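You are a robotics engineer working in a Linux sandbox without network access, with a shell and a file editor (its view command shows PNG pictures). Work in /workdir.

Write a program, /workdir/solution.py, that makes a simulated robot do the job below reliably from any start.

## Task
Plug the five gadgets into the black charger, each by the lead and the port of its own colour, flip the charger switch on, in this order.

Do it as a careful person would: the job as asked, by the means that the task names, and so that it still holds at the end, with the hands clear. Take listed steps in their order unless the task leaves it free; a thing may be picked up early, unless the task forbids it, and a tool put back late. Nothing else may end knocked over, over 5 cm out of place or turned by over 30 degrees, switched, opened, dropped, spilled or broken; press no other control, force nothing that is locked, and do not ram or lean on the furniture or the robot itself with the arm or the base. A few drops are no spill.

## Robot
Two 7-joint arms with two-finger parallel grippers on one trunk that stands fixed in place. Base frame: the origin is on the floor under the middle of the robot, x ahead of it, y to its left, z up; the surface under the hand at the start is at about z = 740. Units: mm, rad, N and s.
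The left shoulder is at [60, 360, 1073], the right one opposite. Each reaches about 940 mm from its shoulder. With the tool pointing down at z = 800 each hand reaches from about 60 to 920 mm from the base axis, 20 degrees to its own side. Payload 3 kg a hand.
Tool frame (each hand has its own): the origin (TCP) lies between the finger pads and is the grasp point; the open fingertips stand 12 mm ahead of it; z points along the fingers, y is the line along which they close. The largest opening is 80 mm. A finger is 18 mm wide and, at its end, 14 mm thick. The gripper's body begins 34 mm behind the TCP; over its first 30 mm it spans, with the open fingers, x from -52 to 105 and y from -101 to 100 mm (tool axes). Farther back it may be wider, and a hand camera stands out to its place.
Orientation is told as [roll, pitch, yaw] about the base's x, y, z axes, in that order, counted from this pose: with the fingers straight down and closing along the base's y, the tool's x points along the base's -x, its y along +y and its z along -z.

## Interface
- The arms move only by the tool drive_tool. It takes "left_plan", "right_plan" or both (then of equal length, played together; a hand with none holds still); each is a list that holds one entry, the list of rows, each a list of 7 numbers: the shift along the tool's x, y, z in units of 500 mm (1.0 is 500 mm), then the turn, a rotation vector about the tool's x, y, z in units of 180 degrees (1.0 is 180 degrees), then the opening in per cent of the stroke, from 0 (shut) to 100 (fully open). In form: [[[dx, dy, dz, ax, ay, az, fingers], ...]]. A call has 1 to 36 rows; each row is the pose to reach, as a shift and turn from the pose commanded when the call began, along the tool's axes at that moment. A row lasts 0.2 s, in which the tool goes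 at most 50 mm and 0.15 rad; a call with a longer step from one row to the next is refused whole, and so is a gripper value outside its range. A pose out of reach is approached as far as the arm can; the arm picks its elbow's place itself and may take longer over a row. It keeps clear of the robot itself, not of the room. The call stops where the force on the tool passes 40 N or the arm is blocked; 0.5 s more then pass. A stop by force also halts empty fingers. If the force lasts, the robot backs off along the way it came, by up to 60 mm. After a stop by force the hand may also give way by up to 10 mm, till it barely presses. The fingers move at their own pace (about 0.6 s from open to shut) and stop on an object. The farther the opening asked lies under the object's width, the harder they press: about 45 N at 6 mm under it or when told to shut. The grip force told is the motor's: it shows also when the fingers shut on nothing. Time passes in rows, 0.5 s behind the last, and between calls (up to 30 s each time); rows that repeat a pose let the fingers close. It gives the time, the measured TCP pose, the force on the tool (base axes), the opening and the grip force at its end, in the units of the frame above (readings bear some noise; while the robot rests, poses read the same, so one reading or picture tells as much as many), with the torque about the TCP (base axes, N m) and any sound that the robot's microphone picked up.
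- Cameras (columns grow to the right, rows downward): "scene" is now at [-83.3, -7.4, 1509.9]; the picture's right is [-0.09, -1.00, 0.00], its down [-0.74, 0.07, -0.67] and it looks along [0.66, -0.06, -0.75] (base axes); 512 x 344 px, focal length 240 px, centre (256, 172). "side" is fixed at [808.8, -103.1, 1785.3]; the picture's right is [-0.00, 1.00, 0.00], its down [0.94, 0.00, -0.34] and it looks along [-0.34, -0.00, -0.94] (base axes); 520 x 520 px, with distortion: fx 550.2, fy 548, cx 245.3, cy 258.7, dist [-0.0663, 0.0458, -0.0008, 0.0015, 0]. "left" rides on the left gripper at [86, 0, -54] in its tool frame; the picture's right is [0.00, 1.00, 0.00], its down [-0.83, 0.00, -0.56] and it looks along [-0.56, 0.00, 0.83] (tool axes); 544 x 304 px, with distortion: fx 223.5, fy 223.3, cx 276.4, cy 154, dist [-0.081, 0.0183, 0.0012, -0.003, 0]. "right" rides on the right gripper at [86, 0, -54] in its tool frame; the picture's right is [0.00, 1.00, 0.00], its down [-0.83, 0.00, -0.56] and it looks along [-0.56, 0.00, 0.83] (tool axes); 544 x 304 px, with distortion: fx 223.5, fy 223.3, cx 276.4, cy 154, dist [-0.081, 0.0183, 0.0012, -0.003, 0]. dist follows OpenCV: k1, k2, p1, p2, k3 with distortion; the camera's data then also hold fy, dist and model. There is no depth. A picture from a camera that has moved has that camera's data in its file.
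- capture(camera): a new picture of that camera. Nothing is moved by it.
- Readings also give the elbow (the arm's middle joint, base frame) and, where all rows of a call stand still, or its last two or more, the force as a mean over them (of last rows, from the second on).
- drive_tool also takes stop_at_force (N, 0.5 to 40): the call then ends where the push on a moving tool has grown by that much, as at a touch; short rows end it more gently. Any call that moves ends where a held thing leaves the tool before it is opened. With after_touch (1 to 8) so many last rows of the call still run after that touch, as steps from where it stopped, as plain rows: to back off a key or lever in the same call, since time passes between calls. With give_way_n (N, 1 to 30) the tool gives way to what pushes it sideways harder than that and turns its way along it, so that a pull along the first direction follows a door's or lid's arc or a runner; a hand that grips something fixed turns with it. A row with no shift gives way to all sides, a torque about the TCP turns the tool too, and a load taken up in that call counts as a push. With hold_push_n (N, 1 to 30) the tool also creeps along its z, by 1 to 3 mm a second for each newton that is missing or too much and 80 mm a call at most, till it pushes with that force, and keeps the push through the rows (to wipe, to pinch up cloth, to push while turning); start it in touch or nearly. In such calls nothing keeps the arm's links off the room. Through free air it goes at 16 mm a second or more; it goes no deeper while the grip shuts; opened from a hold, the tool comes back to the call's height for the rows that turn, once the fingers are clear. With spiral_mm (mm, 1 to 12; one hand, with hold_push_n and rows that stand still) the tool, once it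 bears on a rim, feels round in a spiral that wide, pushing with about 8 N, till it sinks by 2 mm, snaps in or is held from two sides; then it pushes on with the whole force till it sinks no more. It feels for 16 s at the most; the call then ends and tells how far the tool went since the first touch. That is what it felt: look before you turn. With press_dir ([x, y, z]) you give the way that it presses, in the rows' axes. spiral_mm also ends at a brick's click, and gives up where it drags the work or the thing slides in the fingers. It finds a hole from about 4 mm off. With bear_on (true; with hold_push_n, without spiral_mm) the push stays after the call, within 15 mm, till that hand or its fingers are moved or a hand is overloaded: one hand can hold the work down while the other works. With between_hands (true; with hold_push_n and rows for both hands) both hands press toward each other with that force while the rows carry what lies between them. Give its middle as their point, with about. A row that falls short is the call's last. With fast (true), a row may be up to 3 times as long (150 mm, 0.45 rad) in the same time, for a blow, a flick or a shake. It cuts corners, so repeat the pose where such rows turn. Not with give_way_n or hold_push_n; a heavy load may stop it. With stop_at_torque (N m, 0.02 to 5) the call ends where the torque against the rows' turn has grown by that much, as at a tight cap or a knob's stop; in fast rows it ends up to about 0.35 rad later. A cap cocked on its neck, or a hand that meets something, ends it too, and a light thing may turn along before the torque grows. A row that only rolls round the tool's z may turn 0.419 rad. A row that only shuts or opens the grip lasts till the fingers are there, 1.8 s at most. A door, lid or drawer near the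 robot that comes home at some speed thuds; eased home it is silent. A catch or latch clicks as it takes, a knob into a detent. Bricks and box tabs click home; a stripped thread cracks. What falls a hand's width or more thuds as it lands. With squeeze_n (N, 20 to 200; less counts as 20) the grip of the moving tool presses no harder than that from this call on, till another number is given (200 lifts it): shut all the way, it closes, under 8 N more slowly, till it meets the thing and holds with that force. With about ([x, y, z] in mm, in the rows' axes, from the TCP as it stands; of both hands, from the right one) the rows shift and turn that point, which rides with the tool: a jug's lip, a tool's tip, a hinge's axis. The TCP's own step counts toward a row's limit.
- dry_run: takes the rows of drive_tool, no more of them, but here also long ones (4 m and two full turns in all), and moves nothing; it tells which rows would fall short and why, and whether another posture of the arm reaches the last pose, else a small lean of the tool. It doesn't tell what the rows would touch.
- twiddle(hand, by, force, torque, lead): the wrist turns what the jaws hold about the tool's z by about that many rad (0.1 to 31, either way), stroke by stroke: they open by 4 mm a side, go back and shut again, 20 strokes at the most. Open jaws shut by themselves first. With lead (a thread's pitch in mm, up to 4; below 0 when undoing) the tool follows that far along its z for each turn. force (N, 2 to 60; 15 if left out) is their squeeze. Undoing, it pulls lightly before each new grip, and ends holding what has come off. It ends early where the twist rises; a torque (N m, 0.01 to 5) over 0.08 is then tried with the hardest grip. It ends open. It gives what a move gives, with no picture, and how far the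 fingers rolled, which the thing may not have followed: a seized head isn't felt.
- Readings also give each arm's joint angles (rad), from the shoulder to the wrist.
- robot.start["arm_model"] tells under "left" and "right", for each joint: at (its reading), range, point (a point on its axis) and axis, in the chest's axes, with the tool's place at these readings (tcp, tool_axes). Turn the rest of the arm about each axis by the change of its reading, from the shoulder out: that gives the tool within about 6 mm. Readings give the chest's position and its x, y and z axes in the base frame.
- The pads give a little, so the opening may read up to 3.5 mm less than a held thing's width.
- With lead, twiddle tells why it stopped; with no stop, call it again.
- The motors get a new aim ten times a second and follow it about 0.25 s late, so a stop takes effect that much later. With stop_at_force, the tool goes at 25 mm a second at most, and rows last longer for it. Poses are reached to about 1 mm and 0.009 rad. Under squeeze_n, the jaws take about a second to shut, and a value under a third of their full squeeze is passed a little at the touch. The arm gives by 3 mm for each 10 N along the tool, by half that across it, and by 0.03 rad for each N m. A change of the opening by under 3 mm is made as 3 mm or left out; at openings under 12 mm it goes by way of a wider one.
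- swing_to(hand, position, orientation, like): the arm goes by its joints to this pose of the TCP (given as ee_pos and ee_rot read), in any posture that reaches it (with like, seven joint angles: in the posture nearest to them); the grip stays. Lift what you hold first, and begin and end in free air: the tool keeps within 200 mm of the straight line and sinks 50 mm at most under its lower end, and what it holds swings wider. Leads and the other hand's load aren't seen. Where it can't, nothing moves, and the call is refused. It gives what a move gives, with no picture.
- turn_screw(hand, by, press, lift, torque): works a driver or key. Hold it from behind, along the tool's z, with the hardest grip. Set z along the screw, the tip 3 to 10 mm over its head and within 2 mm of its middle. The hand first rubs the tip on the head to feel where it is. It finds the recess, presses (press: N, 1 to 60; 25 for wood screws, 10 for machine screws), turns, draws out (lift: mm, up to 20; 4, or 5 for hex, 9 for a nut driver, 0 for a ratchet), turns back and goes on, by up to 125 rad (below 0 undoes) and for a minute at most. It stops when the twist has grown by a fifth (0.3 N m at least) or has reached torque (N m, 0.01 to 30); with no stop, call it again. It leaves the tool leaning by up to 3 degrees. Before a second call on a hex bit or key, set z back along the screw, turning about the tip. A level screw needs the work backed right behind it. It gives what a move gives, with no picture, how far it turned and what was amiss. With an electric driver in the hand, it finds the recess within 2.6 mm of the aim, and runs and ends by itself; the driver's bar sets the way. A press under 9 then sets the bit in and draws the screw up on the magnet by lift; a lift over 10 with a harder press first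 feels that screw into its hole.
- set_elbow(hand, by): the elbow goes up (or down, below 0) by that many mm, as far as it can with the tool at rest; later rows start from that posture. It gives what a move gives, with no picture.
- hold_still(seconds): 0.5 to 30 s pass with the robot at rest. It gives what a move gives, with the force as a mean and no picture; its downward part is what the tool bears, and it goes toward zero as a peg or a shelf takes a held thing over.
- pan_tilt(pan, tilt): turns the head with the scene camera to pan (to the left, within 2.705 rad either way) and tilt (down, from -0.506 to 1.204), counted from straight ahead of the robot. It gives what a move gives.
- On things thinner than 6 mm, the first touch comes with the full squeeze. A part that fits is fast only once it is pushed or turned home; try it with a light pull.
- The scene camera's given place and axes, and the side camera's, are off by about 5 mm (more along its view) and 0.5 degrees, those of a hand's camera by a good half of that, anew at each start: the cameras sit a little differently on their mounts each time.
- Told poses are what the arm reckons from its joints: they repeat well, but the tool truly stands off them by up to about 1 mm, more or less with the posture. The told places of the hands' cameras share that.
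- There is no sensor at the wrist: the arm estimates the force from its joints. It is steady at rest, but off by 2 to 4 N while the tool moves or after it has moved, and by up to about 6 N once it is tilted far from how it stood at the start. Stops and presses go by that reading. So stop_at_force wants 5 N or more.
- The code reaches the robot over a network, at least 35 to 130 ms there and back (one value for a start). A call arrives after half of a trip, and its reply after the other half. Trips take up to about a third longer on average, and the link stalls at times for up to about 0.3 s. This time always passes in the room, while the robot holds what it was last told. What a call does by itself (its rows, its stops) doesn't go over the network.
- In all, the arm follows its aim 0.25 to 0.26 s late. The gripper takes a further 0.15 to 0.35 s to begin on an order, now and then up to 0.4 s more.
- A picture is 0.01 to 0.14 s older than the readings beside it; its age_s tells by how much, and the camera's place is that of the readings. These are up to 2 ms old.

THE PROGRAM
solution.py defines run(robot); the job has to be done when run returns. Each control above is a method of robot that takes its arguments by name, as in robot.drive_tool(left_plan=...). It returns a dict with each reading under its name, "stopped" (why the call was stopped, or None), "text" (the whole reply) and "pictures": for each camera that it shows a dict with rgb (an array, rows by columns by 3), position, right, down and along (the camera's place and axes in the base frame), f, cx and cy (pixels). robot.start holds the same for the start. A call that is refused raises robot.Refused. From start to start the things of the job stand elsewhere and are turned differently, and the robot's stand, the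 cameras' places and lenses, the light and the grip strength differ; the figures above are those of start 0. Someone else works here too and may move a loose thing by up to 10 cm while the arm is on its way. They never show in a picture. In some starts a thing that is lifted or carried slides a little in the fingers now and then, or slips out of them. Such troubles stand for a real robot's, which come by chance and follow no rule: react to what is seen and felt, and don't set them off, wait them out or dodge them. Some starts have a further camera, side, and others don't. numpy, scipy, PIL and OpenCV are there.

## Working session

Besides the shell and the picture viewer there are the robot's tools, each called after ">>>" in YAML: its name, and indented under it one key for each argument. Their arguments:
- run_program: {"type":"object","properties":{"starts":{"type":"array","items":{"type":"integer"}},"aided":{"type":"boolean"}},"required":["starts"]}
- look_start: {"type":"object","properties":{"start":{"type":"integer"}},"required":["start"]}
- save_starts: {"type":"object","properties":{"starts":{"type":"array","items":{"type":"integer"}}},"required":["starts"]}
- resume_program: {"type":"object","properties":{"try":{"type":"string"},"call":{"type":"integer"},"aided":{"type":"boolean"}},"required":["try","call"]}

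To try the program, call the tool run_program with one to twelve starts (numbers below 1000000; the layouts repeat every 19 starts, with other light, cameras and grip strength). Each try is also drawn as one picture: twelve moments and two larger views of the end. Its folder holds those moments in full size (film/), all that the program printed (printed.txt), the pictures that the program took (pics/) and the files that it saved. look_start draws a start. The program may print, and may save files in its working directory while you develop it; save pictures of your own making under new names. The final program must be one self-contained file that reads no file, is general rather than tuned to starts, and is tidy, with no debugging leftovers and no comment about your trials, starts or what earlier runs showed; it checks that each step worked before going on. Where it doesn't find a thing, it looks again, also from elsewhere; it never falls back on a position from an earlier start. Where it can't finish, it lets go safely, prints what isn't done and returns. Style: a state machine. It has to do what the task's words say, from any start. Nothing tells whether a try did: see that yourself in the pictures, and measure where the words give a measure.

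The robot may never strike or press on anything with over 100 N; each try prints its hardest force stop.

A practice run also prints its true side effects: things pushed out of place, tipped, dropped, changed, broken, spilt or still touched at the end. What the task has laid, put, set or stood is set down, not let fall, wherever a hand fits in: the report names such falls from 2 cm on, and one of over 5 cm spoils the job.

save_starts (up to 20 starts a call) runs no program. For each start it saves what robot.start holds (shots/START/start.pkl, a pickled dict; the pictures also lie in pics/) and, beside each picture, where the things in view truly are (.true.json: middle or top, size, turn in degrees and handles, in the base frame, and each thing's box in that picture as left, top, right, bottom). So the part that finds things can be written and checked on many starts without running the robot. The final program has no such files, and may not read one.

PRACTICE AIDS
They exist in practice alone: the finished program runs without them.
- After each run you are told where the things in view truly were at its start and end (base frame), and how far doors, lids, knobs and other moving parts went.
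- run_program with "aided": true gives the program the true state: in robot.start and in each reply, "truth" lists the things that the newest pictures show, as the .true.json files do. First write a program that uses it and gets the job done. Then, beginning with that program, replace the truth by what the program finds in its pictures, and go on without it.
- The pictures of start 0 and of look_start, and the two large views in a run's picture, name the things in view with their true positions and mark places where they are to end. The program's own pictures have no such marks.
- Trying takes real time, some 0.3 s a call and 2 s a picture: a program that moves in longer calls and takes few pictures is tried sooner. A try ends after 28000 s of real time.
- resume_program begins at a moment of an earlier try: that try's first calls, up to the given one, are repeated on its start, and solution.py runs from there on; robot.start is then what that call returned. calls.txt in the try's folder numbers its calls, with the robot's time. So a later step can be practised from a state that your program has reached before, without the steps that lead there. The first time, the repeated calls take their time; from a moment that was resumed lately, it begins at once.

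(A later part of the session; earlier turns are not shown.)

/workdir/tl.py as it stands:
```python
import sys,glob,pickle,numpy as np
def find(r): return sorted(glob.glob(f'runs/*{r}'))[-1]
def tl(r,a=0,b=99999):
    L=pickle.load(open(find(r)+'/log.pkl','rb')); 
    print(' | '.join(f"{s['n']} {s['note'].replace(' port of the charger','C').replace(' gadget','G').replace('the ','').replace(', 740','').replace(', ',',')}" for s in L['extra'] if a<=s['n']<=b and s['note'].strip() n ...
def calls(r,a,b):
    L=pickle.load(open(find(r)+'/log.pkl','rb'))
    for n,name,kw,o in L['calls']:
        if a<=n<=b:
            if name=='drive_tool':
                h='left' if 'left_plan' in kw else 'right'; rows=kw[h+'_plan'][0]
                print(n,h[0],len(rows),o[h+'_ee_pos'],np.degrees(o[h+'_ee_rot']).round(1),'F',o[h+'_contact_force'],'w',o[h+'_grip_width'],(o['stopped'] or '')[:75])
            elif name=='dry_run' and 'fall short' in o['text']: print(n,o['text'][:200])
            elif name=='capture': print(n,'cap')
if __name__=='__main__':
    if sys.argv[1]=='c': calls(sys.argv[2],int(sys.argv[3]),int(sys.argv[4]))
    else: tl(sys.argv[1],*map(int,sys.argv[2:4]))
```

```bash
cd /workdir && cat src/h_plan.py
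```

```text
# --------------------------------------------------------------------------- planning

PLUG_OPENING, PUSH_OPENING = 24.0, 36.0
PUSH_LEAN, PUSH_HEIGHT = 40.0, 38.0
PUSH_TIP = 12 * np.sin(np.radians(PUSH_LEAN)) + 9 * np.cos(np.radians(PUSH_LEAN))
LAYING_RUN, CORD = 80.0, 4.0
PORT_SIGHTS = ((-70, 0, 130), (-50, 0, 66), (-60, 22, 95), (-60, -22, 95), (-95, 0, 80))


@dataclass(frozen=True)
class Grasp:
    """How the hand stands to a plug: its angles, and how far along the plug and above the
    table the fingertips are."""
    lean: float
    roll: float = 0.0
    turn: float = 0.0
    along: float = -5.0
    lift: float = 1.0

    @cached_property
    def tips(self):
        half = PLUG_OPENING / 2 + 14
        return box(-9, 9, -half, half, 12, 12) @ Pose(0, 0, 0, self.turn, self.lean,
                                                      self.roll).rotation.T

    def ground(self, near):
        """Points beside the plug, from this far off its middle out to the fingers' backs."""
        across = np.arange(near, PLUG_OPENING / 2 + 15, 1.5)
        return grid(self.along + np.arange(-10, 11, 2), np.r_[-across, across], [3]).reshape(-1, 3)

    def pose(self, plug):
        u, v, _ = self.tips.mean(axis=0)
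        return Pose.at(plug.to_base([self.along - u, -v, self.lift - self.tips[:, 2].min()]),
                       plug.yaw + self.turn, self.lean, self.roll)


FIRM_GRASPS = [Grasp(24), Grasp(28, along=-8), Grasp(17)]
ANY_GRASPS = [Grasp(lean, roll, turn, along) for roll in (0, 10, -10, 20, -20)
              for turn in (0, 180) for lean in (15, 0) for along in (-3, 4, -10)]
CORD_GRASPS = [Grasp(lean, 0, turn, 0, 0.3) for lean in (0, 15, 28) for turn in (0, 180)]


class Planner:
    """Finds moves that the arms can make without touching what they shouldn't."""

    def __init__(self, room, arms):
        self.room, self.arms = room, arms

    def nearer_first(self, point):
        return sorted(self.arms, key=lambda arm: -arm.side * point[1])

    def fits(self, arm, poses, opening, margin, **options):
        return (max(map(arm.strain, poses)) < 0.994
                and self.room.hand_clearance(arm, poses, opening, **options) >= margin)

    def fitting(self, arm, poses, opening, margin=12):
        return [pose for pose in poses if self.fits(arm, [pose], opening, margin)]

    def routes(self, arm, goal, opening):
        """Free paths to a pose, the shortest first."""
        room, ends = self.room, [arm.aim, arm.wound(goal)]
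        margin = min([11] + [room.hand_clearance(arm, [pose], opening) for pose in ends]) - 1
        front = room.charger.x if room.charger else np.inf
        paths = {}
        for height, back in itertools.product((0, 130, 200, 290), (-np.inf, 110, 170)):
            limit = front - back if back > 0 else np.inf
            paths[tuple(replace(pose.at_least(room.table + height), x=min(pose.x, limit))
                        for pose in ends)] = None
        for path in sorted(([ends[0], *middle, ends[1]] for middle in paths),
                           key=lambda path: len(between(path, 10, 90))):
            if room.hand_clearance(arm, path, opening) >= margin:
                yield path[1:]

    def drift(self, colour):
        """The v at which a push brings a gadget to the batten, and how far it can be steered."""
        gap, v, turn = self.room.stance(colour)
        return v + max(gap, 0) * np.tan(np.radians(turn / 2)), 0.15 * gap + 4 if gap > -8 else -1

    def slots(self):
        """For each gadget the v at which it is to be backed: all in a row beside the charger, as
        near as can be to where a push brings them, with more room for those that are carried."""
        room, slots = self.room, {}
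        for side in (1, -1):
            row = sorted((colour for colour in COLOURS if side * GADGETS[colour].side > 0),
                         key=lambda colour: LEADS[colour].half)
            natural, play = np.transpose([self.drift(colour) for colour in row])
            halves = np.array([GADGETS[colour].width / 2 + 2 for colour in row])
            packed = CHARGER[2][3] + 2 * np.cumsum(halves) - halves
            spare = BATTEN[3] - 28 - packed[-1]
            weights = np.array([5.0 if room.is_backed(colour) else 1.0 for colour in row])
            weights[(play < 0) | (side * natural < packed - play)] = 0.05
            gaps, _ = nnls(np.tri(len(row)) * weights[:, None],
                           np.clip(side * natural - packed, 0, spare) * weights)
            gaps = np.append(gaps, spare - gaps.sum())
            for k, colour in enumerate(row):
                if abs(packed[k] + gaps[:k + 1].sum() - side * natural[k]) > max(play[k], 0):
                    margin = min(28, (gaps[k] + gaps[k + 1]) / 2)
                    gaps[k:k + 2] += np.clip(0, margin - gaps[k], gaps[k + 1] - margin) * np.array([1, -1])
                slots[colour] = side * (packed[k] + gaps[:k + 1].sum())
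        return slots

    def gadget_sights(self, arm, colour):
        frame = self.room.gadgets[colour]
        return self.fitting(arm, [
            Pose.at(Frame.at(frame.origin, yaw).to_base(point), yaw, lean)
            for yaw in (frame.yaw, 0) for point, lean in (
                ((-85, 0, 150), 0), ((-70, 0, 200), -5), ((-60, 0, 260), -15), ((-150, 0, 260), 0))], 80)

    def stages(self, colour, v):
        """Where a gadget may be set down: before its slot or, on the way, behind the batten."""
        room = self.room
        gaps = [8, 20] + [BATTEN[0] - BATTEN[1] - GADGETS[colour].depth - 5] * int(
            room.stance(colour)[0] < -8)
        frames = [room.slot(colour, v, gap) for gap in gaps]
        if abs(room.stance(colour)[1] - v) < 4 and abs(room.stance(colour)[2]) < 4:
            return frames[:1] if frames[0].distance(room.gadgets[colour]) > 8 else []
        return frames

    def push(self, arm, colour, v):
        """Poses in which the fingertips push a gadget's face toward its slot, as far as its
        neighbours leave room for the hand, and about how far it then still has to go."""
        room, depth = self.room, GADGETS[colour].depth
        natural, play = self.drift(colour)
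        if abs(v - natural) > play:
            return None
        backs = [frame.shifted(depth) for frame in (room.gadgets[colour], room.slot(colour, v))]
        backs = [Pose.at(back.origin, back.yaw) for back in backs]
        frames = [Frame.at(back.position, back.yaw).shifted(-depth)
                  for back in backs[:1] + between(backs, 4, 2)]
        if room.gadget_clearance(colour, frames, without=("batten",)) < -2:
            return None
        poses = [Pose.at(frame.to_base([-PUSH_TIP, 0, PUSH_HEIGHT]), frame.yaw, PUSH_LEAN)
                 for frame in [frames[0].shifted(-12)] + frames]
        poses.insert(0, poses[0].moved(40 * UP - 20 * heading(poses[0].yaw)))
        clear = list(itertools.takewhile(
            lambda pose: self.fits(arm, [pose], PUSH_OPENING, 2, without=(colour,)), poses))
        return (clear, 4 * (len(poses) - len(clear))) if len(clear) >= min(len(poses), 6) else None

    def carry(self, arm, colour, goal):
        """Poses in which a gadget is approached from above, gripped, carried and set down."""
        gadget, start = GADGETS[colour], self.room.gadgets[colour]
        for hold_yaw, lean, flip in itertools.product(
                gadget.hold_yaws, (0, 12, -12, 24, -24, 28, 34, 40), (0, 180)):
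            grip = arm.wound(Pose.at(start.to_base(gadget.hold), start.yaw + hold_yaw + flip, lean))
            turn = goal.yaw - start.yaw + gadget.hold_yaws[0] - hold_yaw
            end = Pose.at(goal.to_base(gadget.hold), grip.yaw + turn, lean)
            if all(self.fits(arm, [pose.moved(45 * UP), pose], 80, 2, without=without)
                   for pose, without in ((grip, ()), (end, (colour,)))):
                if path := self.carrying_path(arm, colour, grip, end, goal):
                    return [grip.moved(45 * UP), grip] + path
        return None

    def carrying_path(self, arm, colour, grip, end, goal):
        """A path with one corner on which the hand and the gadget in it stay clear: the lowest
        with ample room, or else with the most."""
        def clearance(*poses):
            return self.room.gadget_clearance(colour, [
                self.held(colour, pose, goal.yaw - end.yaw) for pose in between(poses, 8, 5)])

        corners = [end] + [
            replace(grip, x=grip.x + ahead * (end.x - grip.x), y=y + wide,
                    yaw=grip.yaw + turned * (end.yaw - grip.yaw))
            for wide in (0, -20, 20) for ahead, y in ((0, end.y), (1, grip.y), (0.35, end.y))
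            for turned in (1, 0.5, 0)]
        options = []
        for lift, corner in itertools.product((16, 56, 70), corners):
            path = [pose.moved(lift * UP) for pose in (grip, corner, end)]
            at_ends = min(clearance(path[0], path[0]), clearance(path[2], path[2]))
            if at_ends > -2 and clearance(path[2], end) > 0:
                room = clearance(*path)
                if room > min(4, at_ends) - 1 and self.fits(arm, path, 80, 3, without=(colour,)):
                    options.append((room, path + [end]))
                    if room > min(14, at_ends) - 1:
                        break
        return max(options, key=lambda option: option[0])[1] if options else None

    @staticmethod
    def held(colour, pose, turn):
        """The frame of a gadget in the hand, which it is turned from by this much."""
        yaw = pose.yaw + turn
        return Frame.at(pose.position - Frame(0, 0, 0, yaw).to_base(GADGETS[colour].hold), yaw)

    def can_take(self, arm, grasp, plug):
        pose = grasp.pose(plug)
        return self.fits(arm, [pose.moved(50 * UP), pose], PLUG_OPENING, 3)

    def can_insert(self, arm, grasp, port):
        seat = self.room.seat(port)
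        home = grasp.pose(seat)
        return self.fits(arm, [grasp.pose(seat.shifted(-25)), home,
                               home.moved(-45 * home.rotation[:, 2])], PLUG_OPENING, 1.5)

    def firm_grasp(self, arm, plug, port):
        """A grasp in which an arm can take a plug and put it in a port, or None."""
        seat = self.room.seat(port)
        for grasp in FIRM_GRASPS:
            turn = arm.wound(grasp.pose(plug)).yaw - arm.wound(grasp.pose(seat)).yaw
            if (abs(turn) < 150 and self.can_insert(arm, grasp, port)
                    and self.can_take(arm, grasp, plug)):
                return grasp
        return None

    def loose_grasps(self, arm, plug):
        """Grasps in which an arm can move a plug, with no other plug under its fingers; those
        with the least cord there first. The fingers shut above any cord."""
        chart, options = self.room.chart, []
        for grasp in ANY_GRASPS:
            if chart.sample(chart.bulk, plug.to_base(grasp.ground(13))).mean() < 0.03:
                cords = chart.sample(chart.cords, plug.to_base(grasp.ground(10))).mean()
                turn = arm.twist(grasp.pose(plug)) - arm.twist(Pose(0, 0, 0, grasp.turn))
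                options.append((200 * cords + abs(grasp.roll) + 0.2 * grasp.turn
                                + 0.5 * max(abs(turn) - 180, 0),
                                replace(grasp, lift=CORD + 0.3) if cords > 0.02 else grasp))
        return (grasp for _, grasp in sorted(options, key=lambda option: option[0])
                if self.can_take(arm, grasp, plug))

    def lies_free(self, plug):
        """Whether no lead lies across a plug or where the fingers have to go."""
        chart = self.room.chart

        def covered(points):
            return np.sum(chart.sample(chart.cords, plug.to_base(points)) > 0.5) > 2

        return not (covered(FIRM_GRASPS[0].ground(10.5)) or all(
            covered(grid(np.arange(-20, 27, 1.5), (10.5 * side, 12 * side), [3])) for side in (-1, 1)))

    def plug_sights(self, arm, plug):
        yaws = sorted((plug.yaw, plug.yaw + 180, 0), key=lambda yaw: abs(
            arm.twist(Pose(0, 0, 0, yaw))) > 135)
        return self.fitting(arm, [
            Pose.at(plug.origin + ahead * heading(yaw) + height * UP, yaw, lean)
            for ahead, height, lean in ((45, 80, -5), (45, 130, -10), (10, 110, 10), (70, 250, -25))
            for yaw in yaws], PLUG_OPENING, 8)

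    def within_lead(self, colour, frame):
        return all(frame.distance(anchor) < LEADS[colour].reach for anchor in self.room.anchors(colour))

    def resting_places(self, port, point, run):
        """Clear places for a plug with a run of its cord behind it, the best first. A hand can put
        the plug in its port from there even if its lead turns it somewhat."""
        room, options = self.room, []
        places = room.charger.to_base(
            grid(np.arange(-290, -79, 15), np.arange(-360, 331, 15), [0]).reshape(-1, 3))
        costs = (4000 * room.chart.clutter(port.colour, places)
                 + 0.25 * np.linalg.norm(places - room.frame(port).origin, axis=1))
        for yaw in (-55, -30, 0, 30, 55):
            ways = places - run * heading(yaw) - point
            bends = np.abs(wrap(np.degrees(np.arctan2(ways[:, 1], ways[:, 0])) - yaw))
            options += [(cost, Frame.at(place, yaw)) for cost, place in zip(
                costs + 0.15 * np.linalg.norm(ways, axis=1) + 0.2 * bends, places)]
        takers = [taker for taker in self.arms
                  if any(self.can_insert(taker, firm, port) for firm in FIRM_GRASPS)]
        for _, place in sorted(options, key=lambda option: option[0]):
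            behind, turned = place.shifted(-run), [place.shifted(turn=turn) for turn in (-25, 25)]
            if (room.charger.to_local(behind.origin)[0] > TABLE_FRONT + 20
                    and self.within_lead(port.colour, place) and self.within_lead(port.colour, behind)
                    and any(all(taker.strain(FIRM_GRASPS[1].pose(frame)) < 0.97 for frame in turned)
                            and self.firm_grasp(taker, place, port) for taker in takers)):
                yield place

    def resting_place(self, arm, grasp, plug, port):
        """Where the hand can lay a plug that it holds, or None."""
        return next((place for place in self.resting_places(port, plug.origin, LAYING_RUN)
                     if self.can_take(arm, grasp, place)
                     and self.can_take(arm, grasp, place.shifted(-LAYING_RUN))), None)

    def loose_points(self, colour):
        """The points of a lead, except where it hangs from a port."""
        points = self.room.chart.trace(colour)
        for anchor in self.room.anchors(colour):
            u, v, _ = anchor.to_local(points).T
            points = points[(u < -110) | (np.abs(v) > 35)]
        return points

    def hiding_place(self, colour, turn):
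        """Where a plug that doesn't show may be: by turns where its lead is thickest, and where
        it is nearest to the gadgets or the table's edge."""
        chart, points = self.room.chart, self.loose_points(colour)
        if turn % 2:
            score = np.abs(chart.frame.to_local(points)[:, 0] - TABLE_FRONT / 2)
        else:
            score = chart.sample(cv2.blur(chart.leads[colour], (11, 11)), points)
        return points[np.argmax(score)] if len(points) else None

    def runs(self, colour, ends):
        """Points of a lead, and how far along it each is from the nearest of some ends."""
        points = self.loose_points(colour)[::2]
        if not len(points):
            return points, np.zeros(0)
        hops = np.linalg.norm(points[:, None] - points, axis=2)
        starts = [np.argmin(np.linalg.norm(points - end, axis=1)) for end in ends]
        return points, dijkstra(hops + 2 * (hops - 12).clip(0), indices=starts, min_only=True)

    def cord_spots(self, colour, points, runs, best, play):
        """Where a cord can be pinched alone, within some play of the best run from its end: the
        frames along the cord with their runs, the best first."""
        chart, options = self.room.chart, []
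        room = chart.distance_to_others(colour, points)
        usable = ((np.abs(runs - best) < play) & (room > 12)
                  & (chart.frame.to_local(points)[:, 0] > TABLE_FRONT + 18))
        points, runs, room = points[usable], runs[usable], room[usable]
        for yaw in range(-90, 90, 15):
            on, beside = (points[:, None] + Frame(0, 0, 0, yaw).to_base(offsets) * [1, 1, 0]
                          for offsets in (grid(np.arange(-9, 10, 3), [0], [0]).reshape(-1, 3),
                                          CORD_GRASPS[0].ground(8)))
            costs = (np.abs(runs - best) + 4 * (30 - room).clip(0)
                     - 100 * chart.sample(chart.leads[colour], on).mean(axis=1)
                     + 900 * chart.sample(chart.cords + 2 * chart.bulk, beside).mean(axis=1))
            options += [(cost, Frame(*point[:2], self.room.table, yaw), run)
                        for cost, point, run in zip(costs, points, runs)]
        return [option[1:] for option in sorted(options, key=lambda option: option[0])[:240:2]]

    def hoists(self, arm, spot, end, length, goal, way):
        """Grasps and paths by which a cord, pinched at a spot, is peeled off the table till a
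        length of it hangs free, and is laid out again, pointing a way, with the pinch at a goal."""
        def arc(pose, foot):
            return [Pose.at(pose.position + (1 - np.cos(angle)) * (foot - pose.position) * [1, 1, 0]
                            + np.sin(angle) * (length + spare) * UP, pose.yaw, pose.lean)
                    for angle, spare in zip(np.radians([25, 55, 90]), (-30, -15, 35))]

        for run, grasp in itertools.product((length, 0.8 * length), CORD_GRASPS):
            first, last = (arm.wound(grasp.pose(frame)) for frame in (spot, goal))
            down = arc(last, goal.origin + run * heading(way))[::-1] + [last.moved(15 * UP)]
            if (abs(first.yaw - last.yaw) < 170 and self.can_take(arm, grasp, spot)
                    and self.fits(arm, down, PLUG_OPENING, 3)):
                for share in (0.9, 0.5, 0.1):
                    path = arc(first, spot.origin + share * (end - spot.origin)) + down
                    if self.fits(arm, [first] + path, 0, 3):
                        yield grasp, spot, path
                        break

    def lane_hoists(self, arm, colour, plugs):
        """Ways to lift a whole lead by its bend and lay it in its lane. There are none if the bend
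        stands on edge, for it would then hook round a finger."""
        half, lane = LEADS[colour].half + 13, self.room.lane(colour)
        points, runs = self.runs(colour, plugs)
        bend = points[np.abs(runs - min(runs.max(initial=0), half)) < 50]
        if len(bend) < 10 or np.linalg.eigvalsh(np.cov(bend[:, :2].T))[0] < 6.5 ** 2:
            return
        for spot, run in self.cord_spots(colour, points, runs, half, 130):
            across = lane.shifted(turn=-90 * np.sign(spot.to_local(bend.mean(axis=0))[1]))
            yield from self.hoists(arm, spot, np.mean(plugs, axis=0), half + abs(half - run) + 15,
                                   across, lane.yaw)

    def end_hoists(self, arm, port, end):
        """Ways to lift a plug by its cord and lay it in the open."""
        places = list(itertools.islice(self.resting_places(port, end, 100), 0, 40, 8))
        spots = self.cord_spots(port.colour, *self.runs(port.colour, [end]), 70, 200)
        for (spot, run), place in itertools.product(spots[::4], places):
            along = place.shifted(PLUG_HALF - run - 30, turn=180 * (spot.to_local(end)[0] < 0))
            if self.room.charger.to_local(along.origin)[0] > TABLE_FRONT + 15:
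                yield from self.hoists(arm, spot, end, run + 30, along, place.yaw)

    def switch_press(self):
        """The arm and the pose in which the shut fingers touch only the switch's far end."""
        point, options = self.room.charger.to_base(SWITCH + [10, 0, 2]), []
        for arm, yaw, lean in itertools.product(self.arms, (0, -30, -45, -60, -90, 90),
                                                (-24, -12, 12, 24, 32)):
            pose = Pose(0, 0, 0, yaw, lean)
            tips = box(-9, 9, -14, 14, 12, 12) @ pose.rotation.T
            tips = tips[tips[:, 2] < tips[:, 2].min() + 1]
            pose = pose.moved(point - tips[tips[:, 0] < tips[:, 0].min() + 1].mean(axis=0))
            if arm.strain(pose) < 0.98:
                room = self.room.hand_clearance(arm, [pose.moved(30 * UP), pose], 0, fingers=False)
                options.append((min(room, 15) - 0.1 * abs(lean) - 20 * arm.strain(pose), arm, pose))
        return max(options, key=lambda option: option[0])[1:]
```

```bash
cd /workdir && cat src/i_job.py
```

```text
# --------------------------------------------------------------------------- the job

class Trouble(Exception):
    """A step didn't work; the hand lets go and the room is looked at anew."""


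class Job:
    """The state machine. Each state does its step, checks it, and returns the next state."""
    MAX_STEPS, MAX_SETBACKS = 300, 16

    def __init__(self, robot):
        self.robot, self.room = robot, Room()
        self.arms = [Arm(robot, hand) for hand in HANDS]
        self.plan = Planner(self.room, self.arms)
        self.setbacks, self.times_laid = Counter(), Counter()
        self.waiting = set()
        self.subject = None
        self.resting_height = None
        self.switched_on = False

    def run(self):
        state = self.survey
        for _ in range(self.MAX_STEPS):
            try:
                state = state()
            except (Trouble, self.robot.Refused) as trouble:
                state = self.setback(self.subject, trouble, self.recover)
            if state is None or sum(self.setbacks.values()) > self.MAX_SETBACKS:
                break
        self.finish()

    def setback(self, subject, what, state):
        print(what)
        self.setbacks[subject] += 1
        return state

    # ---- moving about

    def move(self, *poses, **options):
        if not self.arm.move(*poses, **options):
            raise Trouble(f"The {self.arm.hand} hand was stopped on its way.")

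    def go(self, *goals, opening=None, step=45.0):
        """Take the working arm on a free path to the first of the poses that it can reach. The
        tool only leans out beyond the line of the forearm with the elbow aside, for then the
        wrist can turn over."""
        arm = self.arm
        if not goals:
            raise Trouble("There is no room for the hand.")
        if arm.bend(goals[0]) < 6 and arm.elbow_aside < 130:
            arm.raise_elbow(-60)
        for halfway, by in ((False, 0), (False, -80), (False, 300), (True, 300), (False, -80)):
            if halfway:
                yaw = (arm.aim.yaw + arm.wound(goals[0]).yaw) / 2
                self.travel([Pose.at(arm.aim.position + [ahead, 0, 60], yaw) for ahead in (0, 70, -70)],
                            opening, step)
            if by:
                arm.raise_elbow(by)
            if self.travel(goals, opening, step):
                return
        raise Trouble(f"The {arm.hand} hand has no free path.")

    def travel(self, goals, opening, step):
        arm = self.arm
        for goal in goals:
            for path in self.plan.routes(arm, goal, arm.opening if opening is None else opening):
                if arm.reaches(*path):
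                    self.move(*path, opening=opening, step=step, rest=1)
                    arm.reckon()
                    return True
        return False

    def look_from(self, *poses, **options):
        self.go(*poses, **options)
        return self.arm.look()

    def park(self):
        """Take the working arm up and out to its side, in the plain posture."""
        arm = self.arm
        pose = Pose(590, arm.side * 500, 1080)
        if np.linalg.norm(arm.aim.position - pose.position) > 10:
            high = [replace(arm.aim, x=arm.aim.x - back).at_least(1070) for back in (0, 70, 140)]
            self.go(pose, *high, opening=80)
        if np.linalg.norm(arm.aim.position - pose.position) > 10 or arm.contorted:
            arm.swing_to(pose)

    def work_with(self, arm):
        if arm is not self.arm:
            self.park()
            self.arm = arm

    def let_go(self):
        """Set down whatever the hand holds, open it and draw it back."""
        arm = self.arm
        if self.resting_height is not None and arm.width > 0.5:
            arm.move(replace(arm.aim, z=self.resting_height), step=4, stop_at_force=10)
        self.resting_height = None
        if arm.opening == 0:
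            arm.grip(PLUG_OPENING if arm.width < 20 else 80)
        arm.move(arm.aim.moved(-45 * arm.aim.rotation[:, 2]), step=15)

    # ---- states: finding things

    def survey(self):
        """Find the charger and the gadgets, each time from somewhat different places."""
        room, views, self.subject = self.room, [], "survey"
        shift = min(self.setbacks["survey"], 1) * 50 * heading(137 * self.setbacks["survey"])
        for arm in (self.arm, *self.arms):
            self.arm = arm
            self.park()
        for arm in self.arms:
            self.work_with(arm)
            poses = (Pose(560, arm.side * 380, 1010), Pose(700, arm.side * 260, 1030, 0, -15),
                     Pose(560, arm.side * 250, 1030, 0, -35), Pose(580, arm.side * 30, 1010))
            own = [self.look_from(pose.moved(shift * [0.4, 1, 0]), pose, opening=80) for pose in poses]
            if not (arm.camera.mount.any() or calibrate(own)):
                return self.setback("survey", "The fingers don't show clearly.", self.survey)
            views += own[1:]
        room.charger = room.charger or find_charger(views, room.table)
        if room.charger is None:
            return self.setback("survey", "The charger isn't found.", self.survey)
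        if missing := room.find_gadgets(views):
            return self.setback("survey", f"Gadgets not found: {', '.join(missing)}.", self.survey)
        return self.arrange

    def recover(self):
        self.let_go()
        return self.survey

    def sight_gadget(self, colour):
        """Look at a gadget from close by."""
        view = self.look_from(*self.plan.gadget_sights(self.arm, colour), opening=80)
        if self.room.fit_gadget([view], colour, self.room.gadgets[colour]) < 0.4:
            raise Trouble(f"The {colour} gadget isn't where it was.")

    # ---- states: backing the gadgets

    def unbacked(self):
        """The gadgets that don't stand in their slots. One with its plug in only has to keep out
        of the way."""
        room, slots = self.room, self.plan.slots()

        def in_place(colour):
            gap, v, turn = room.stance(colour)
            if Port(colour, False) in room.plugged:
                return gap < 15 and abs(turn) < 10 or self.setbacks[colour, "arrange"]
            return room.is_backed(colour) and abs(v - slots[colour]) < 8

        return [colour for colour in COLOURS if not in_place(colour)]

    def arrange(self):
        """Choose the next gadget to back against the batten, and the way to do it."""
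        room, plan, slots = self.room, self.plan, self.plan.slots()
        todo = [(colour, arm) for colour in self.unbacked()
                for arm in plan.nearer_first(room.gadgets[colour].origin)]
        if not todo:
            return self.choose if room.sockets else self.identify
        pushes = [(self.setbacks[colour, "push"], push[1] > 0,
                   arm is not plan.nearer_first(room.gadgets[colour].origin)[0],
                   arm is not self.arm, push[1] - room.stance(colour)[0], colour, arm)
                  for colour, arm in todo if self.setbacks[colour, "push"] % 3 < 2
                  and (push := plan.push(arm, colour, slots[colour]))]
        if pushes:
            return partial(self.push, *min(pushes, key=lambda push: push[:5])[5:])
        for colour, arm in sorted(todo, key=lambda job: (room.stance(job[0])[0] < -8,
                                                         -abs(plan.drift(job[0])[0] - slots[job[0]]))):
            if any(plan.carry(arm, colour, goal) for goal in plan.stages(colour, slots[colour])):
                return partial(self.carry, colour, arm)
        colour = todo[0][0]
        return self.setback((colour, "arrange"), f"The {colour} gadget can't be brought to the batten.",
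                            self.survey)

    def push(self, colour, arm):
        """Push a gadget back with the fingertips, which also turns it square."""
        room, self.subject = self.room, (colour, "push")
        self.work_with(arm)
        self.sight_gadget(colour)
        push = self.plan.push(arm, colour, self.plan.slots()[colour])
        if push is None or colour not in self.unbacked():
            return self.arrange
        (above, start, *path), left = push
        forward, gap = heading(path[-1].yaw), room.stance(colour)[0]
        self.go(above, opening=PUSH_OPENING)
        self.move(start, step=15)
        arm.move(*path, step=4, stop_at_force=12)
        felt = (not left and (arm.measured.position - path[-1].position) @ forward > -9
                and arm.press(path[-1], forward, lead=3.5, limit=10) < 10)
        here = arm.measured
        room.gadgets[colour] = Frame(here.x, here.y, room.table, here.yaw).shifted(PUSH_TIP)
        self.move(arm.aim.moved(-15 * forward), arm.aim.moved(40 * UP - 35 * forward), step=15)
        self.sight_gadget(colour)
        if felt and room.stance(colour)[0] < 9 and abs(room.stance(colour)[2]) < 5:
            room.backed[colour] = room.gadgets[colour]
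        elif room.stance(colour)[0] > gap - 6:
            return self.setback(self.subject, f"The {colour} gadget didn't slide.", self.arrange)
        return self.arrange

    def carry(self, colour, arm):
        """Lift a gadget a little and set it down in or nearer to its slot. If it meets anything,
        put it back."""
        plan, self.subject = self.plan, (colour, "carry")
        self.work_with(arm)
        self.sight_gadget(colour)
        goal, poses = next(((goal, poses) for goal in plan.stages(colour, plan.slots()[colour])
                            if (poses := plan.carry(arm, colour, goal))), (None, None))
        if poses is None:
            return self.arrange
        above, grip, *path, end = poses
        self.go(above, opening=80)
        self.move(grip, step=5, stop_at_force=10)
        arm.grip(0)
        if abs(arm.width - GADGETS[colour].hold_width) > 8:
            raise Trouble(f"The fingers didn't get the {colour} gadget.")
        self.resting_height = grip.z
        self.move(path[0], step=8)
        if not (arm.move(*path[1:], step=8, stop_at_force=12) and self.set_down(end)):
            if arm.width < 2:
                raise Trouble(f"The {colour} gadget slipped from the fingers.")
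            way = path[:1] + between(path, 8, 3)
            done = np.argmin([np.linalg.norm(pose.position - arm.aim.position) for pose in way])
            self.move(*way[done::-1], step=8)
            self.set_down(grip)
            self.setback(self.subject, f"The {colour} gadget met something on its way.", None)
        self.room.gadgets[colour] = replace(plan.held(colour, arm.aim, goal.yaw - end.yaw),
                                            z=self.room.table)
        self.resting_height = None
        arm.grip(80)
        self.move(arm.aim.moved(45 * UP), step=15)
        self.setbacks[colour, "push"] += -self.setbacks[colour, "push"] % 3
        self.sight_gadget(colour)
        return self.arrange

    def set_down(self, pose):
        """Lower what the hand holds till it touches. False if that is well above the table."""
        self.arm.move(pose.moved(-2 * UP), step=3, stop_at_force=9)
        return self.arm.measured.z < pose.z + 18

    def identify(self):
        """Look at the charger from the front to learn the colour of each port."""
        charger, self.subject = self.room.charger, "rings"
        point = [-70, 0, 130] + min(self.setbacks["rings"], 1) * 25 * heading(137 * self.setbacks["rings"])
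        poses = [Pose.at(charger.to_base(point + [u, 0, 0]), charger.yaw, 15) for u in (0, -30)]
        if not self.room.read_rings(self.look_from(*poses, opening=80)):
            return self.setback("rings", "The colours of the charger's ports don't show.", self.identify)
        return self.choose

    # ---- states: sorting the leads

    def overview(self):
        """Chart the leads on the working hand's side, after a setback from other places, and see
        that the gadgets there haven't moved."""
        room, side, setbacks = self.room, self.arm.side, sum(self.setbacks.values())
        poses = [Pose.at(room.charger.to_base([-105, side * v, 290])
                         + min(setbacks, 1) * 25 * heading(137 * setbacks), 0, -27) for v in (340, 30)]
        poses.sort(key=lambda pose: abs(pose.y - self.arm.aim.y))
        views = [self.look_from(pose, pose.moved([-50, 40 * side, 0]), opening=80) for pose in poses]
        if not all(room.still_there(views, colour) for colour in COLOURS
                   if room.in_sight(views, colour)):
            raise Trouble("A gadget isn't where it was.")
        room.chart_leads(views, afresh=True)
        return views

    def unsorted(self):
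        return [colour for colour in reversed(LEADS) if colour not in self.waiting]

    def sort(self):
        """Choose the next lead to lay in its lane, the uppermost first. Waiting there, it is clear
        of the others and won't come under a lead that is plugged in before it."""
        room, side, self.subject = self.room, GADGETS[self.unsorted()[0]].side, "leads"
        self.work_with(self.arms[side > 0])
        views = self.overview()
        if self.unbacked():
            return self.arrange
        self.waiting |= {colour for colour in self.unsorted()
                         if room.in_lane(colour) or self.times_laid[colour] > 3}
        todo = [colour for colour in self.unsorted() if GADGETS[colour].side == side]
        if not todo:
            return self.choose
        colour = min(todo, key=lambda colour: room.chart.buried(colour) + 100 * room.lane_clutter(colour)
                     + 10 * self.times_laid[colour])
        return partial(self.shelve, colour, room.loose_plugs(views, colour))

    def shelve(self, colour, plugs):
        """Lift a lead by its bend and lay it in its lane. Where the bend can't be taken, first
        draw one end aside."""
        plan, port, self.subject = self.plan, self.next_port(colour), (colour, "lane")
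        self.times_laid[colour] += 1
        if plugs and self.hoist(partial(plan.lane_hoists, colour=colour,
                                        plugs=[plug.origin for plug in plugs])):
            return self.sort
        for plug in sorted(plugs, key=lambda plug: not plan.lies_free(plug)):
            if any(plan.loose_grasps(self.arm, plug)):
                return partial(self.pick, port, plug, self.arm)
        return partial(self.tow, port, plugs[0] if plugs else None)

    def hoist(self, ways):
        """Move a lead by its cord, in the first of the planned ways that an arm can follow after
        a closer look. False if there is none, or the fingers miss the cord."""
        arms = sorted(self.arms, key=lambda arm: arm is not self.arm)
        arm, (_, spot, _) = next(((arm, way) for arm in arms for way in ways(arm)), (None, [None] * 3))
        if arm is None:
            return False
        self.work_with(arm)
        self.sight_table(spot)
        for grasp, spot, path in itertools.islice(ways(arm), 8):
            if arm.reaches(arm.wound(grasp.pose(spot)), *path):
                held = self.pinch(grasp, spot) < 2 and 0.5 < arm.width < 6
                if held:
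                    self.move(*path[:4], step=22, rest=4)
                    self.move(*path[4:], step=15)
                self.let_go()
                return held
        return False

    # ---- states: plugging in

    def next_port(self, colour):
        return next((port for port in PORTS
                     if port.colour == colour and port not in self.room.plugged), None)

    def choose(self):
        """Look over the table and choose the next plug. A lead is finished before the next is
        begun, unless it gives much trouble."""
        room, plan, self.subject = self.room, self.plan, "leads"
        ports = [port for port in map(self.next_port, LEADS) if port]
        if self.unsorted():
            return self.sort
        if not ports:
            return self.inspect
        port = min(ports, key=lambda port: self.setbacks[port.colour] // 7)
        colour = port.colour
        if not room.anchors(colour):
            self.work_with(plan.nearer_first(room.lane(colour).shifted(LEADS[colour].half).origin)[0])
        for arm in sorted(self.arms, key=lambda arm: arm is not self.arm):
            self.work_with(arm)
            if plugs := room.loose_plugs(self.overview(), colour):
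                break
        if self.unbacked():
            return self.arrange
        if not plugs:
            return self.setback(colour, f"No {colour} plug shows.", partial(self.tow, port, None))
        options = []
        for plug in plugs:
            aside = abs(plug.to_local(room.frame(port).origin)[1])
            cost = 45 * (not plan.lies_free(plug)) + aside
            for arm in plan.nearer_first(plug.origin):
                cost_of_arm = 90 * self.setbacks[port, arm] + 20 * (arm is not self.arm)
                if plan.firm_grasp(arm, plug, port):
                    options.append((cost + cost_of_arm, plug, arm))
                elif any(plan.can_take(arm, grasp, plug) for grasp in ANY_GRASPS):
                    options.append((cost + cost_of_arm + 60, plug, arm))
            options.append((cost + 1000, plug, None))
        _, plug, arm = min(options, key=lambda option: option[0])
        if arm is None:
            return self.setback(colour, f"A {colour} plug is hard to get at.",
                                partial(self.tow, port, plug))
        return partial(self.pick, port, plug, arm)

    def sight_table(self, frame):
        """Look at a place on the table from close by."""
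        view = self.look_from(*self.plan.plug_sights(self.arm, frame), opening=PLUG_OPENING)
        self.room.chart_leads([view])
        return view

    def pinch(self, grasp, frame):
        """Feel for the table and shut the fingers just over it. Returns how much higher than
        expected they came down; if that is on something thick, they stay open."""
        arm = self.arm
        self.go(grasp.pose(frame).moved(50 * UP))
        pose = arm.wound(grasp.pose(frame))
        floor = pose.z - grasp.lift
        self.move(replace(pose, z=floor + 15), step=15)
        arm.move(replace(pose, z=floor - 2.5), step=1.5, rest=2, stop_at_force=10)
        high = arm.measured.z - floor
        if high < 7.5:
            self.resting_height = floor + (high + 0.7 if high > 2.5 else high + grasp.lift)
            arm.move(replace(pose, z=self.resting_height), step=5)
            arm.grip(0)
        return high

    def tow(self, port, plug):
        """Bring a plug that doesn't show, or that the fingers can't get at, into the open by its
        cord."""
        self.subject = colour = port.colour
        end = plug.origin if plug else self.plan.hiding_place(colour, self.setbacks[colour])
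        if end is not None:
            self.hoist(partial(self.plan.end_hoists, port=port, end=end))
        return self.choose

    def pick(self, port, plug, arm):
        """Take up a plug: for its port if it lies free and this hand gets there, else to lay it
        down where that is so."""
        plan, colour, self.subject = self.plan, port.colour, (port, arm)
        self.work_with(arm)
        found = self.room.plugs_in(self.sight_table(plug), colour, plug.origin, 60)
        if not found:
            return self.setback(colour, f"The {colour} plug isn't where it was.", self.choose)
        plug = min((frame for _, frame in found), key=plug.distance)
        firm = not self.unsorted() and plan.lies_free(plug) and plan.firm_grasp(arm, plug, port)
        grasps = itertools.chain([firm] if firm else [], plan.loose_grasps(arm, plug))
        grasp = next((grasp for grasp in itertools.islice(grasps, 8)
                      if arm.reaches(arm.wound(grasp.pose(plug)))), None)
        if grasp is None:
            return self.setback(colour, f"The fingers have no room at the {colour} plug.",
                                partial(self.tow, port, plug))
        high = self.pinch(grasp, plug)
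        if not 8 < arm.width < 13:
            self.let_go()
            return self.setback(colour, f"The fingers didn't get the {colour} plug alone.",
                                partial(self.tow, port, plug))
        self.move(arm.aim.moved(45 * UP), step=15)
        if grasp is firm and high < 2 and 10 < arm.width < 12:
            return partial(self.insert, port, grasp)
        return partial(self.lay, port, plug, grasp)

    def lay(self, port, plug, grasp):
        """Lay the held plug on a clear place, with its lead trailing behind it."""
        arm, plan = self.arm, self.plan
        place = plan.resting_place(arm, grasp, plug, port)
        if place is None:
            self.let_go()
            return self.setback(port.colour, f"There is no place to lay the {port.colour} plug.",
                                partial(self.tow, port, plug))
        self.go(grasp.pose(place.shifted(-LAYING_RUN)).moved(35 * UP), step=25)
        self.move(arm.wound(grasp.pose(place)).moved(12 * UP), step=15)
        self.let_go()
        if self.unsorted():
            return self.sort
        self.times_laid[port] += 1
        if self.times_laid[port] % 3 == 0:
            return self.setback(port.colour, f"The {port.colour} plug won't lie free.",
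                                partial(self.tow, port, place))
        taker = min(plan.nearer_first(self.room.frame(port).origin), key=lambda taker: (
            not plan.firm_grasp(taker, place, port), self.setbacks[port, taker]))
        return partial(self.pick, port, place, taker)

    def sight_port(self, port, lean):
        """The frame of a port, from its ring as the hand with the plug sees it, or None."""
        room, frame, views = self.room, self.room.frame(port), []
        places = SOCKETS - room.sockets[port.colour] if port.on_charger else [0]
        for point in PORT_SIGHTS:
            views.append(self.look_from(Pose.at(frame.to_base(point), frame.yaw, lean), step=25))
            if not port.on_charger and len(views) == 1:
                seen = room.fit_gadget(views, port.colour, frame) > 0.3
                if not (seen and room.is_backed(port.colour)):
                    return None
                frame = replace(room.frame(port), yaw=room.charger.yaw)
            if fit := fit_rings(views, frame, places, port.on_charger, (2, 3, 1, 0.01)):
                return fit
        return None

    def push_home(self, line):
        """Push the held plug ever harder along a line. True once it meets a hard stop in the port."""
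        arm, forward, depths = self.arm, heading(line.yaw), [-np.inf]
        for lead in (3.5, 6, 8.5, 10, 11.5):
            depths.append(arm.press(line, forward, lead, limit=7))
            (before, depth), push = depths[-2:], -arm.force @ forward
            inside = depth > -3 or depth > max(-6, depths[1] + 3)
            stopped = lead > 6 and inside and (depth < before + 0.3 or depth > before + 3 and push > 26)
            if stopped or push > 31 or depth >= 7 or lead >= 6 and depth < -7:
                break
        arm.move(line.moved((depth + 0.5) * forward), step=2)
        return stopped

    def insert(self, port, grasp):
        """Put the held plug into its port, push it home, and see that it stays there."""
        arm, room = self.arm, self.room
        frame = self.sight_port(port, grasp.lean)
        if frame is None:
            self.go(grasp.pose(room.frame(port).shifted(-150)).moved(45 * UP), step=25)
            raise Trouble(f"The ring of {port} isn't where it was.")
        forward, side = heading(frame.yaw), heading(frame.yaw + 90)
        home = arm.wound(grasp.pose(seat_in(frame)))
        for left, up in ((0, 0), (0, 2.5), (0, -2.5), (2.5, 0), (-2.5, 0)):
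            line = home.moved(left * side + up * UP)
            self.move(line.moved(-(PIN + 6) * forward), step=10, rest=1)
            arm.reckon()
            self.move(line.moved(-(PIN + 1) * forward), step=2)
            if self.push_home(line):
                break
        else:
            self.move(home.moved(-40 * forward), home.moved(-70 * forward + 20 * UP), step=10)
            return self.setback(port.colour, f"The plug doesn't go into {port}.",
                                partial(self.lay, port, room.frame(port).shifted(-100), grasp))
        self.resting_height = None
        room.plugged.add(port)
        self.let_go()
        self.check_port(port)
        return self.choose

    def check_port(self, port):
        """See whether a plug is in its port, from a second place if need be."""
        frame = self.room.frame(port)
        for v in (25, -25):
            poses = [Pose.at(frame.to_base([u, v, z]), frame.yaw, lean)
                     for u, z, lean in ((-50, 130, 0), (-60, 190, 0), (-80, 130, 15), (-90, 250, 0))]
            view = self.look_from(*self.plan.fitting(self.arm, poses, PLUG_OPENING), opening=PLUG_OPENING)
            if self.room.shows_plug([view], port):
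                return True
        self.room.plugged.discard(port)
        return self.setback(port.colour, f"There is no plug in {port}.", False)

    def inspect(self):
        """See that every plug is still in before the switch is touched."""
        self.subject = "ports"
        for port in sorted(PORTS, key=lambda port: -self.arm.side * self.room.frame(port).y):
            self.work_with(self.plan.nearer_first(self.room.frame(port).origin)[0])
            self.check_port(port)
        return self.switch if len(self.room.plugged) == len(PORTS) else self.choose

    def switch(self):
        arm, pose = self.plan.switch_press()
        self.work_with(arm)
        sights = [Pose.at(self.room.charger.to_base(p), 0, l) for p, l in (((-60, -40, 130), 10), ((0, -50, 230), -10))]
        for s in sights: self.look_from(s, opening=80)
        self.go(pose.moved(30 * UP), opening=0)
        pose = arm.wound(pose)
        self.move(pose.moved(4 * UP), step=8)
        arm.press(pose, -UP, 3, 8)
        arm.press(pose, -UP, 6, 8)
        self.move(pose.moved(30 * UP), step=10)
        for s in sights: self.look_from(s, opening=80)
        self.switched_on = True
        return None

    def finish(self):
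        """Let go, take the hands away and tell what isn't done."""
        try:
            if self.resting_height is not None:
                self.let_go()
            self.park()
        except (Trouble, self.robot.Refused) as trouble:
            print(trouble)
        undone = [f"{port} has no plug in it" for port in PORTS if port not in self.room.plugged]
        undone += ["the charger isn't switched on"] * (not self.switched_on)
        print("Not done: " + "; ".join(undone) + "." if undone else "All is plugged in and on.")


def run(robot):
    Job(robot).run()
```

```bash
cd /workdir && cp -r src src_v18 && python tl.py 019_start6 0 2000 150 | head -150
```

```text
0 survey  | 30 !! Gadgets not found: blue. | 30 survey  | 58 push green right | 70 push green right | 82 push red right | 94 push yellow right | 107 p wall 2537
```

```bash
cd /workdir && cat tl.py vw.py top.py t34.py ins.py; python top.py 019_start6 0-9999 3
```

```text
import sys,glob,pickle,numpy as np
def find(r): return sorted(glob.glob(f'runs/*{r}'))[-1]
def tl(r,a=0,b=99999):
    L=pickle.load(open(find(r)+'/log.pkl','rb')); 
    print(' | '.join(f"{s['n']} {s['note'].replace(' port of the charger','C').replace(' gadget','G').replace('the ','').replace(', 740','').replace(', ',',')}" for s in L['extra'] if a<=s['n']<=b and s['note'].strip() not in('arrange','choose'))[:int(sys.argv[4]) if len(sys.argv)>4 else 2500], 'wall',round(L['extra'][-1]['wall']))
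def calls(r,a,b):
    L=pickle.load(open(find(r)+'/log.pkl','rb'))
    for n,name,kw,o in L['calls']:
        if a<=n<=b:
            if name=='drive_tool':
                h='left' if 'left_plan' in kw else 'right'; rows=kw[h+'_plan'][0]
                print(n,h[0],len(rows),o[h+'_ee_pos'],np.degrees(o[h+'_ee_rot']).round(1),'F',o[h+'_contact_force'],'w',o[h+'_grip_width'],(o['stopped'] or '')[:75])
            elif name=='dry_run' and 'fall short' in o['text']: print(n,o['text'][:200])
            elif name=='capture': print(n,'cap')
if __name__=='__main__':
    if sys.argv[1]=='c': calls(sys.argv[2],int(sys.argv[3]),int(sys.argv[4]))
    else: tl(sys.argv[1],*map(int,sys.argv[2:4]))
# vw.py run n-list|a-b [cols] [scale] : logged views, upright
from dev import *
from tl import find
import sys
def sel(spec):
    r=[tuple(map(int,p.split('-'))) for p in spec.split(',')]
    return lambda i,x: any(p[0]<=x['n']<=p[-1] for p in r)
def state_room(L,n):
    s=[s for s in L['extra'] if s['n']<=n and 'gadgets' in s][-1]; R=Room()
    R.charger=s['charger'] and Frame(*s['charger']); R.gadgets={c:Frame(*f) for c,f in s['gadgets'].items()}; R.plugged={Port(*p) for p in s['plugged']}; R.sockets=s.get('sockets') or dict(pink=76,yellow=38,blue=0,red=-38,green=-76)
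    return R
def lab(v,im=None):
    im=(bgr(v) if im is None else im)[::-1,::-1].copy(); cv2.putText(im,f'{v.n} {v.note[:44]}',(3,im.shape[0]-8),0,0.5,(0,255,255),1); return im
if __name__=='__main__':
    L=loadlog(find(sys.argv[1]),only=sel(sys.argv[2]))
    mont([lab(v) for v in L['V']],'v/a.png',int(sys.argv[3]) if len(sys.argv)>3 else 3,float(sys.argv[4]) if len(sys.argv)>4 else 0.8); print(len(L['V']))
# top.py run ranges [cols]: rectified top views of the overview looks, with what was done next
from vw import *
def ortho(views,C,s=2.4,u=(-380,60),v=(-520,660),z=4):
    pts=C.to_base(grid(np.arange(u[1],u[0],-s),np.arange(v[1],v[0],-s),[z])[:,:,0]); im=np.zeros(pts.shape); best=np.full(pts.shape[:2],1e9)
    for w in views:
        d=np.linalg.norm((pts-w.origin)[...,:2],axis=2)+1e4*(w.sample(w.clear,pts)<0.9); m=d<best; best[m]=d[m]; im[m]=w.sample(w.rgb,pts)[m]
    im=im*170/np.median(im)
    return im.clip(0,255).astype(np.uint8)[...,::-1].copy()
def short(n):
    w=n.split(); return 'sh.'+w[1] if w[0]=='shelve' else w[0][:3]+'.'+w[2][0]+('C' if 'charger' in n else 'G')+(w[-1][0].upper() if w[0]=='pick' else '') if w[0] in('pick','lay','insert','tow') else '!' if w[0]=='!!' else w[0][:4]
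if __name__=='__main__':
    f=sel(sys.argv[2]); L=loadlog(find(sys.argv[1]),only=lambda i,x:f(i,x) and x['note'].startswith(('choose','sort'))); ims=[]
    S=L['extra']; st=[s['n'] for s in S if s['note'].startswith(('choose','sort'))]; G={}
    for v in L['V']: G.setdefault(max(n for n in st if n<v.n),[]).append(v)
    for n,vs in G.items():
        im=ortho(vs,state_room(L,n).charger); nx=min([k for k in st if k>n]+[1e9])
        cv2.putText(im,str(n)+' '+' '.join(short(s['note']) for s in S if n<s['n']<=nx and not s['note'].startswith(('choose','sort'))),(3,im.shape[0]-6),0,0.45,(0,0,255),1); ims.append(im)
    mont(ims,'v/a.png',int(sys.argv[3]) if len(sys.argv)>3 else 4,1.0); print(len(ims))
import sys,pickle,numpy as np
from tl import find
def show(r,a,b,maxd=2):
    L=pickle.load(open(find(r)+'/log.pkl','rb')); k=0; print('==',r)
    for n,name,kw,o in L['calls']:
        if a<=n<=b:
            if name in('drive_tool','set_elbow'):
                h=kw.get('hand') or ('left' if 'left_plan' in kw else 'right'); k=0
                print(n,name[:5],np.round(o[h+'_ee_pos']),np.degrees(o[h+'_ee_rot']).round(),'q',np.degrees(o[h+'_joint angles']).round(),(o['stopped'] or '')[:110], 'OOR' if 'out of reach' in o['text'] else '')
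            elif name=='dry_run':
                k+=1
                if k<=maxd: print(n,o['text'][:230])
if __name__=='__main__': show(sys.argv[1],*map(int,sys.argv[2:]))
# ins.py runs : depth/force course of each insertion
import sys,pickle,numpy as np
from tl import find
for run in sys.argv[1:]:
    L=pickle.load(open(find(run)+'/log.pkl','rb')); S=[s for s in L['extra'] if not s['note'].startswith('!!')]
    for k,s in enumerate(S):
        if not s['note'].startswith(('insert','reseat')): continue
        end=S[k+1]['n'] if k+1<len(S) else 1e9
        C=[(n,('left' if 'left_plan' in kw else 'right'),o) for n,name,kw,o in L['calls'] if s['n']<n<=end and name=='drive_tool']
        C=[(n,o[h+'_ee_pos'],o[h+'_contact_force']) for n,h,o in C if o[h+'_ee_pos'][2]<790 and o[h+'_grip_width']<15]
        if len(C)<2: continue
        x0=C[0][1][0]+15
        w=s['note'].split()
        print(run[-3:].strip('rt'),s['n'],w[2]+('C' if 'charger' in s['note'] else 'G'),' '.join(f"{p[0]-x0:.1f}/{-f[0]:.0f}" for n,p,f in C[2:]), 'side',np.round(max([c[2] for c in C],key=lambda f:-f[0])[1:]))
31
```

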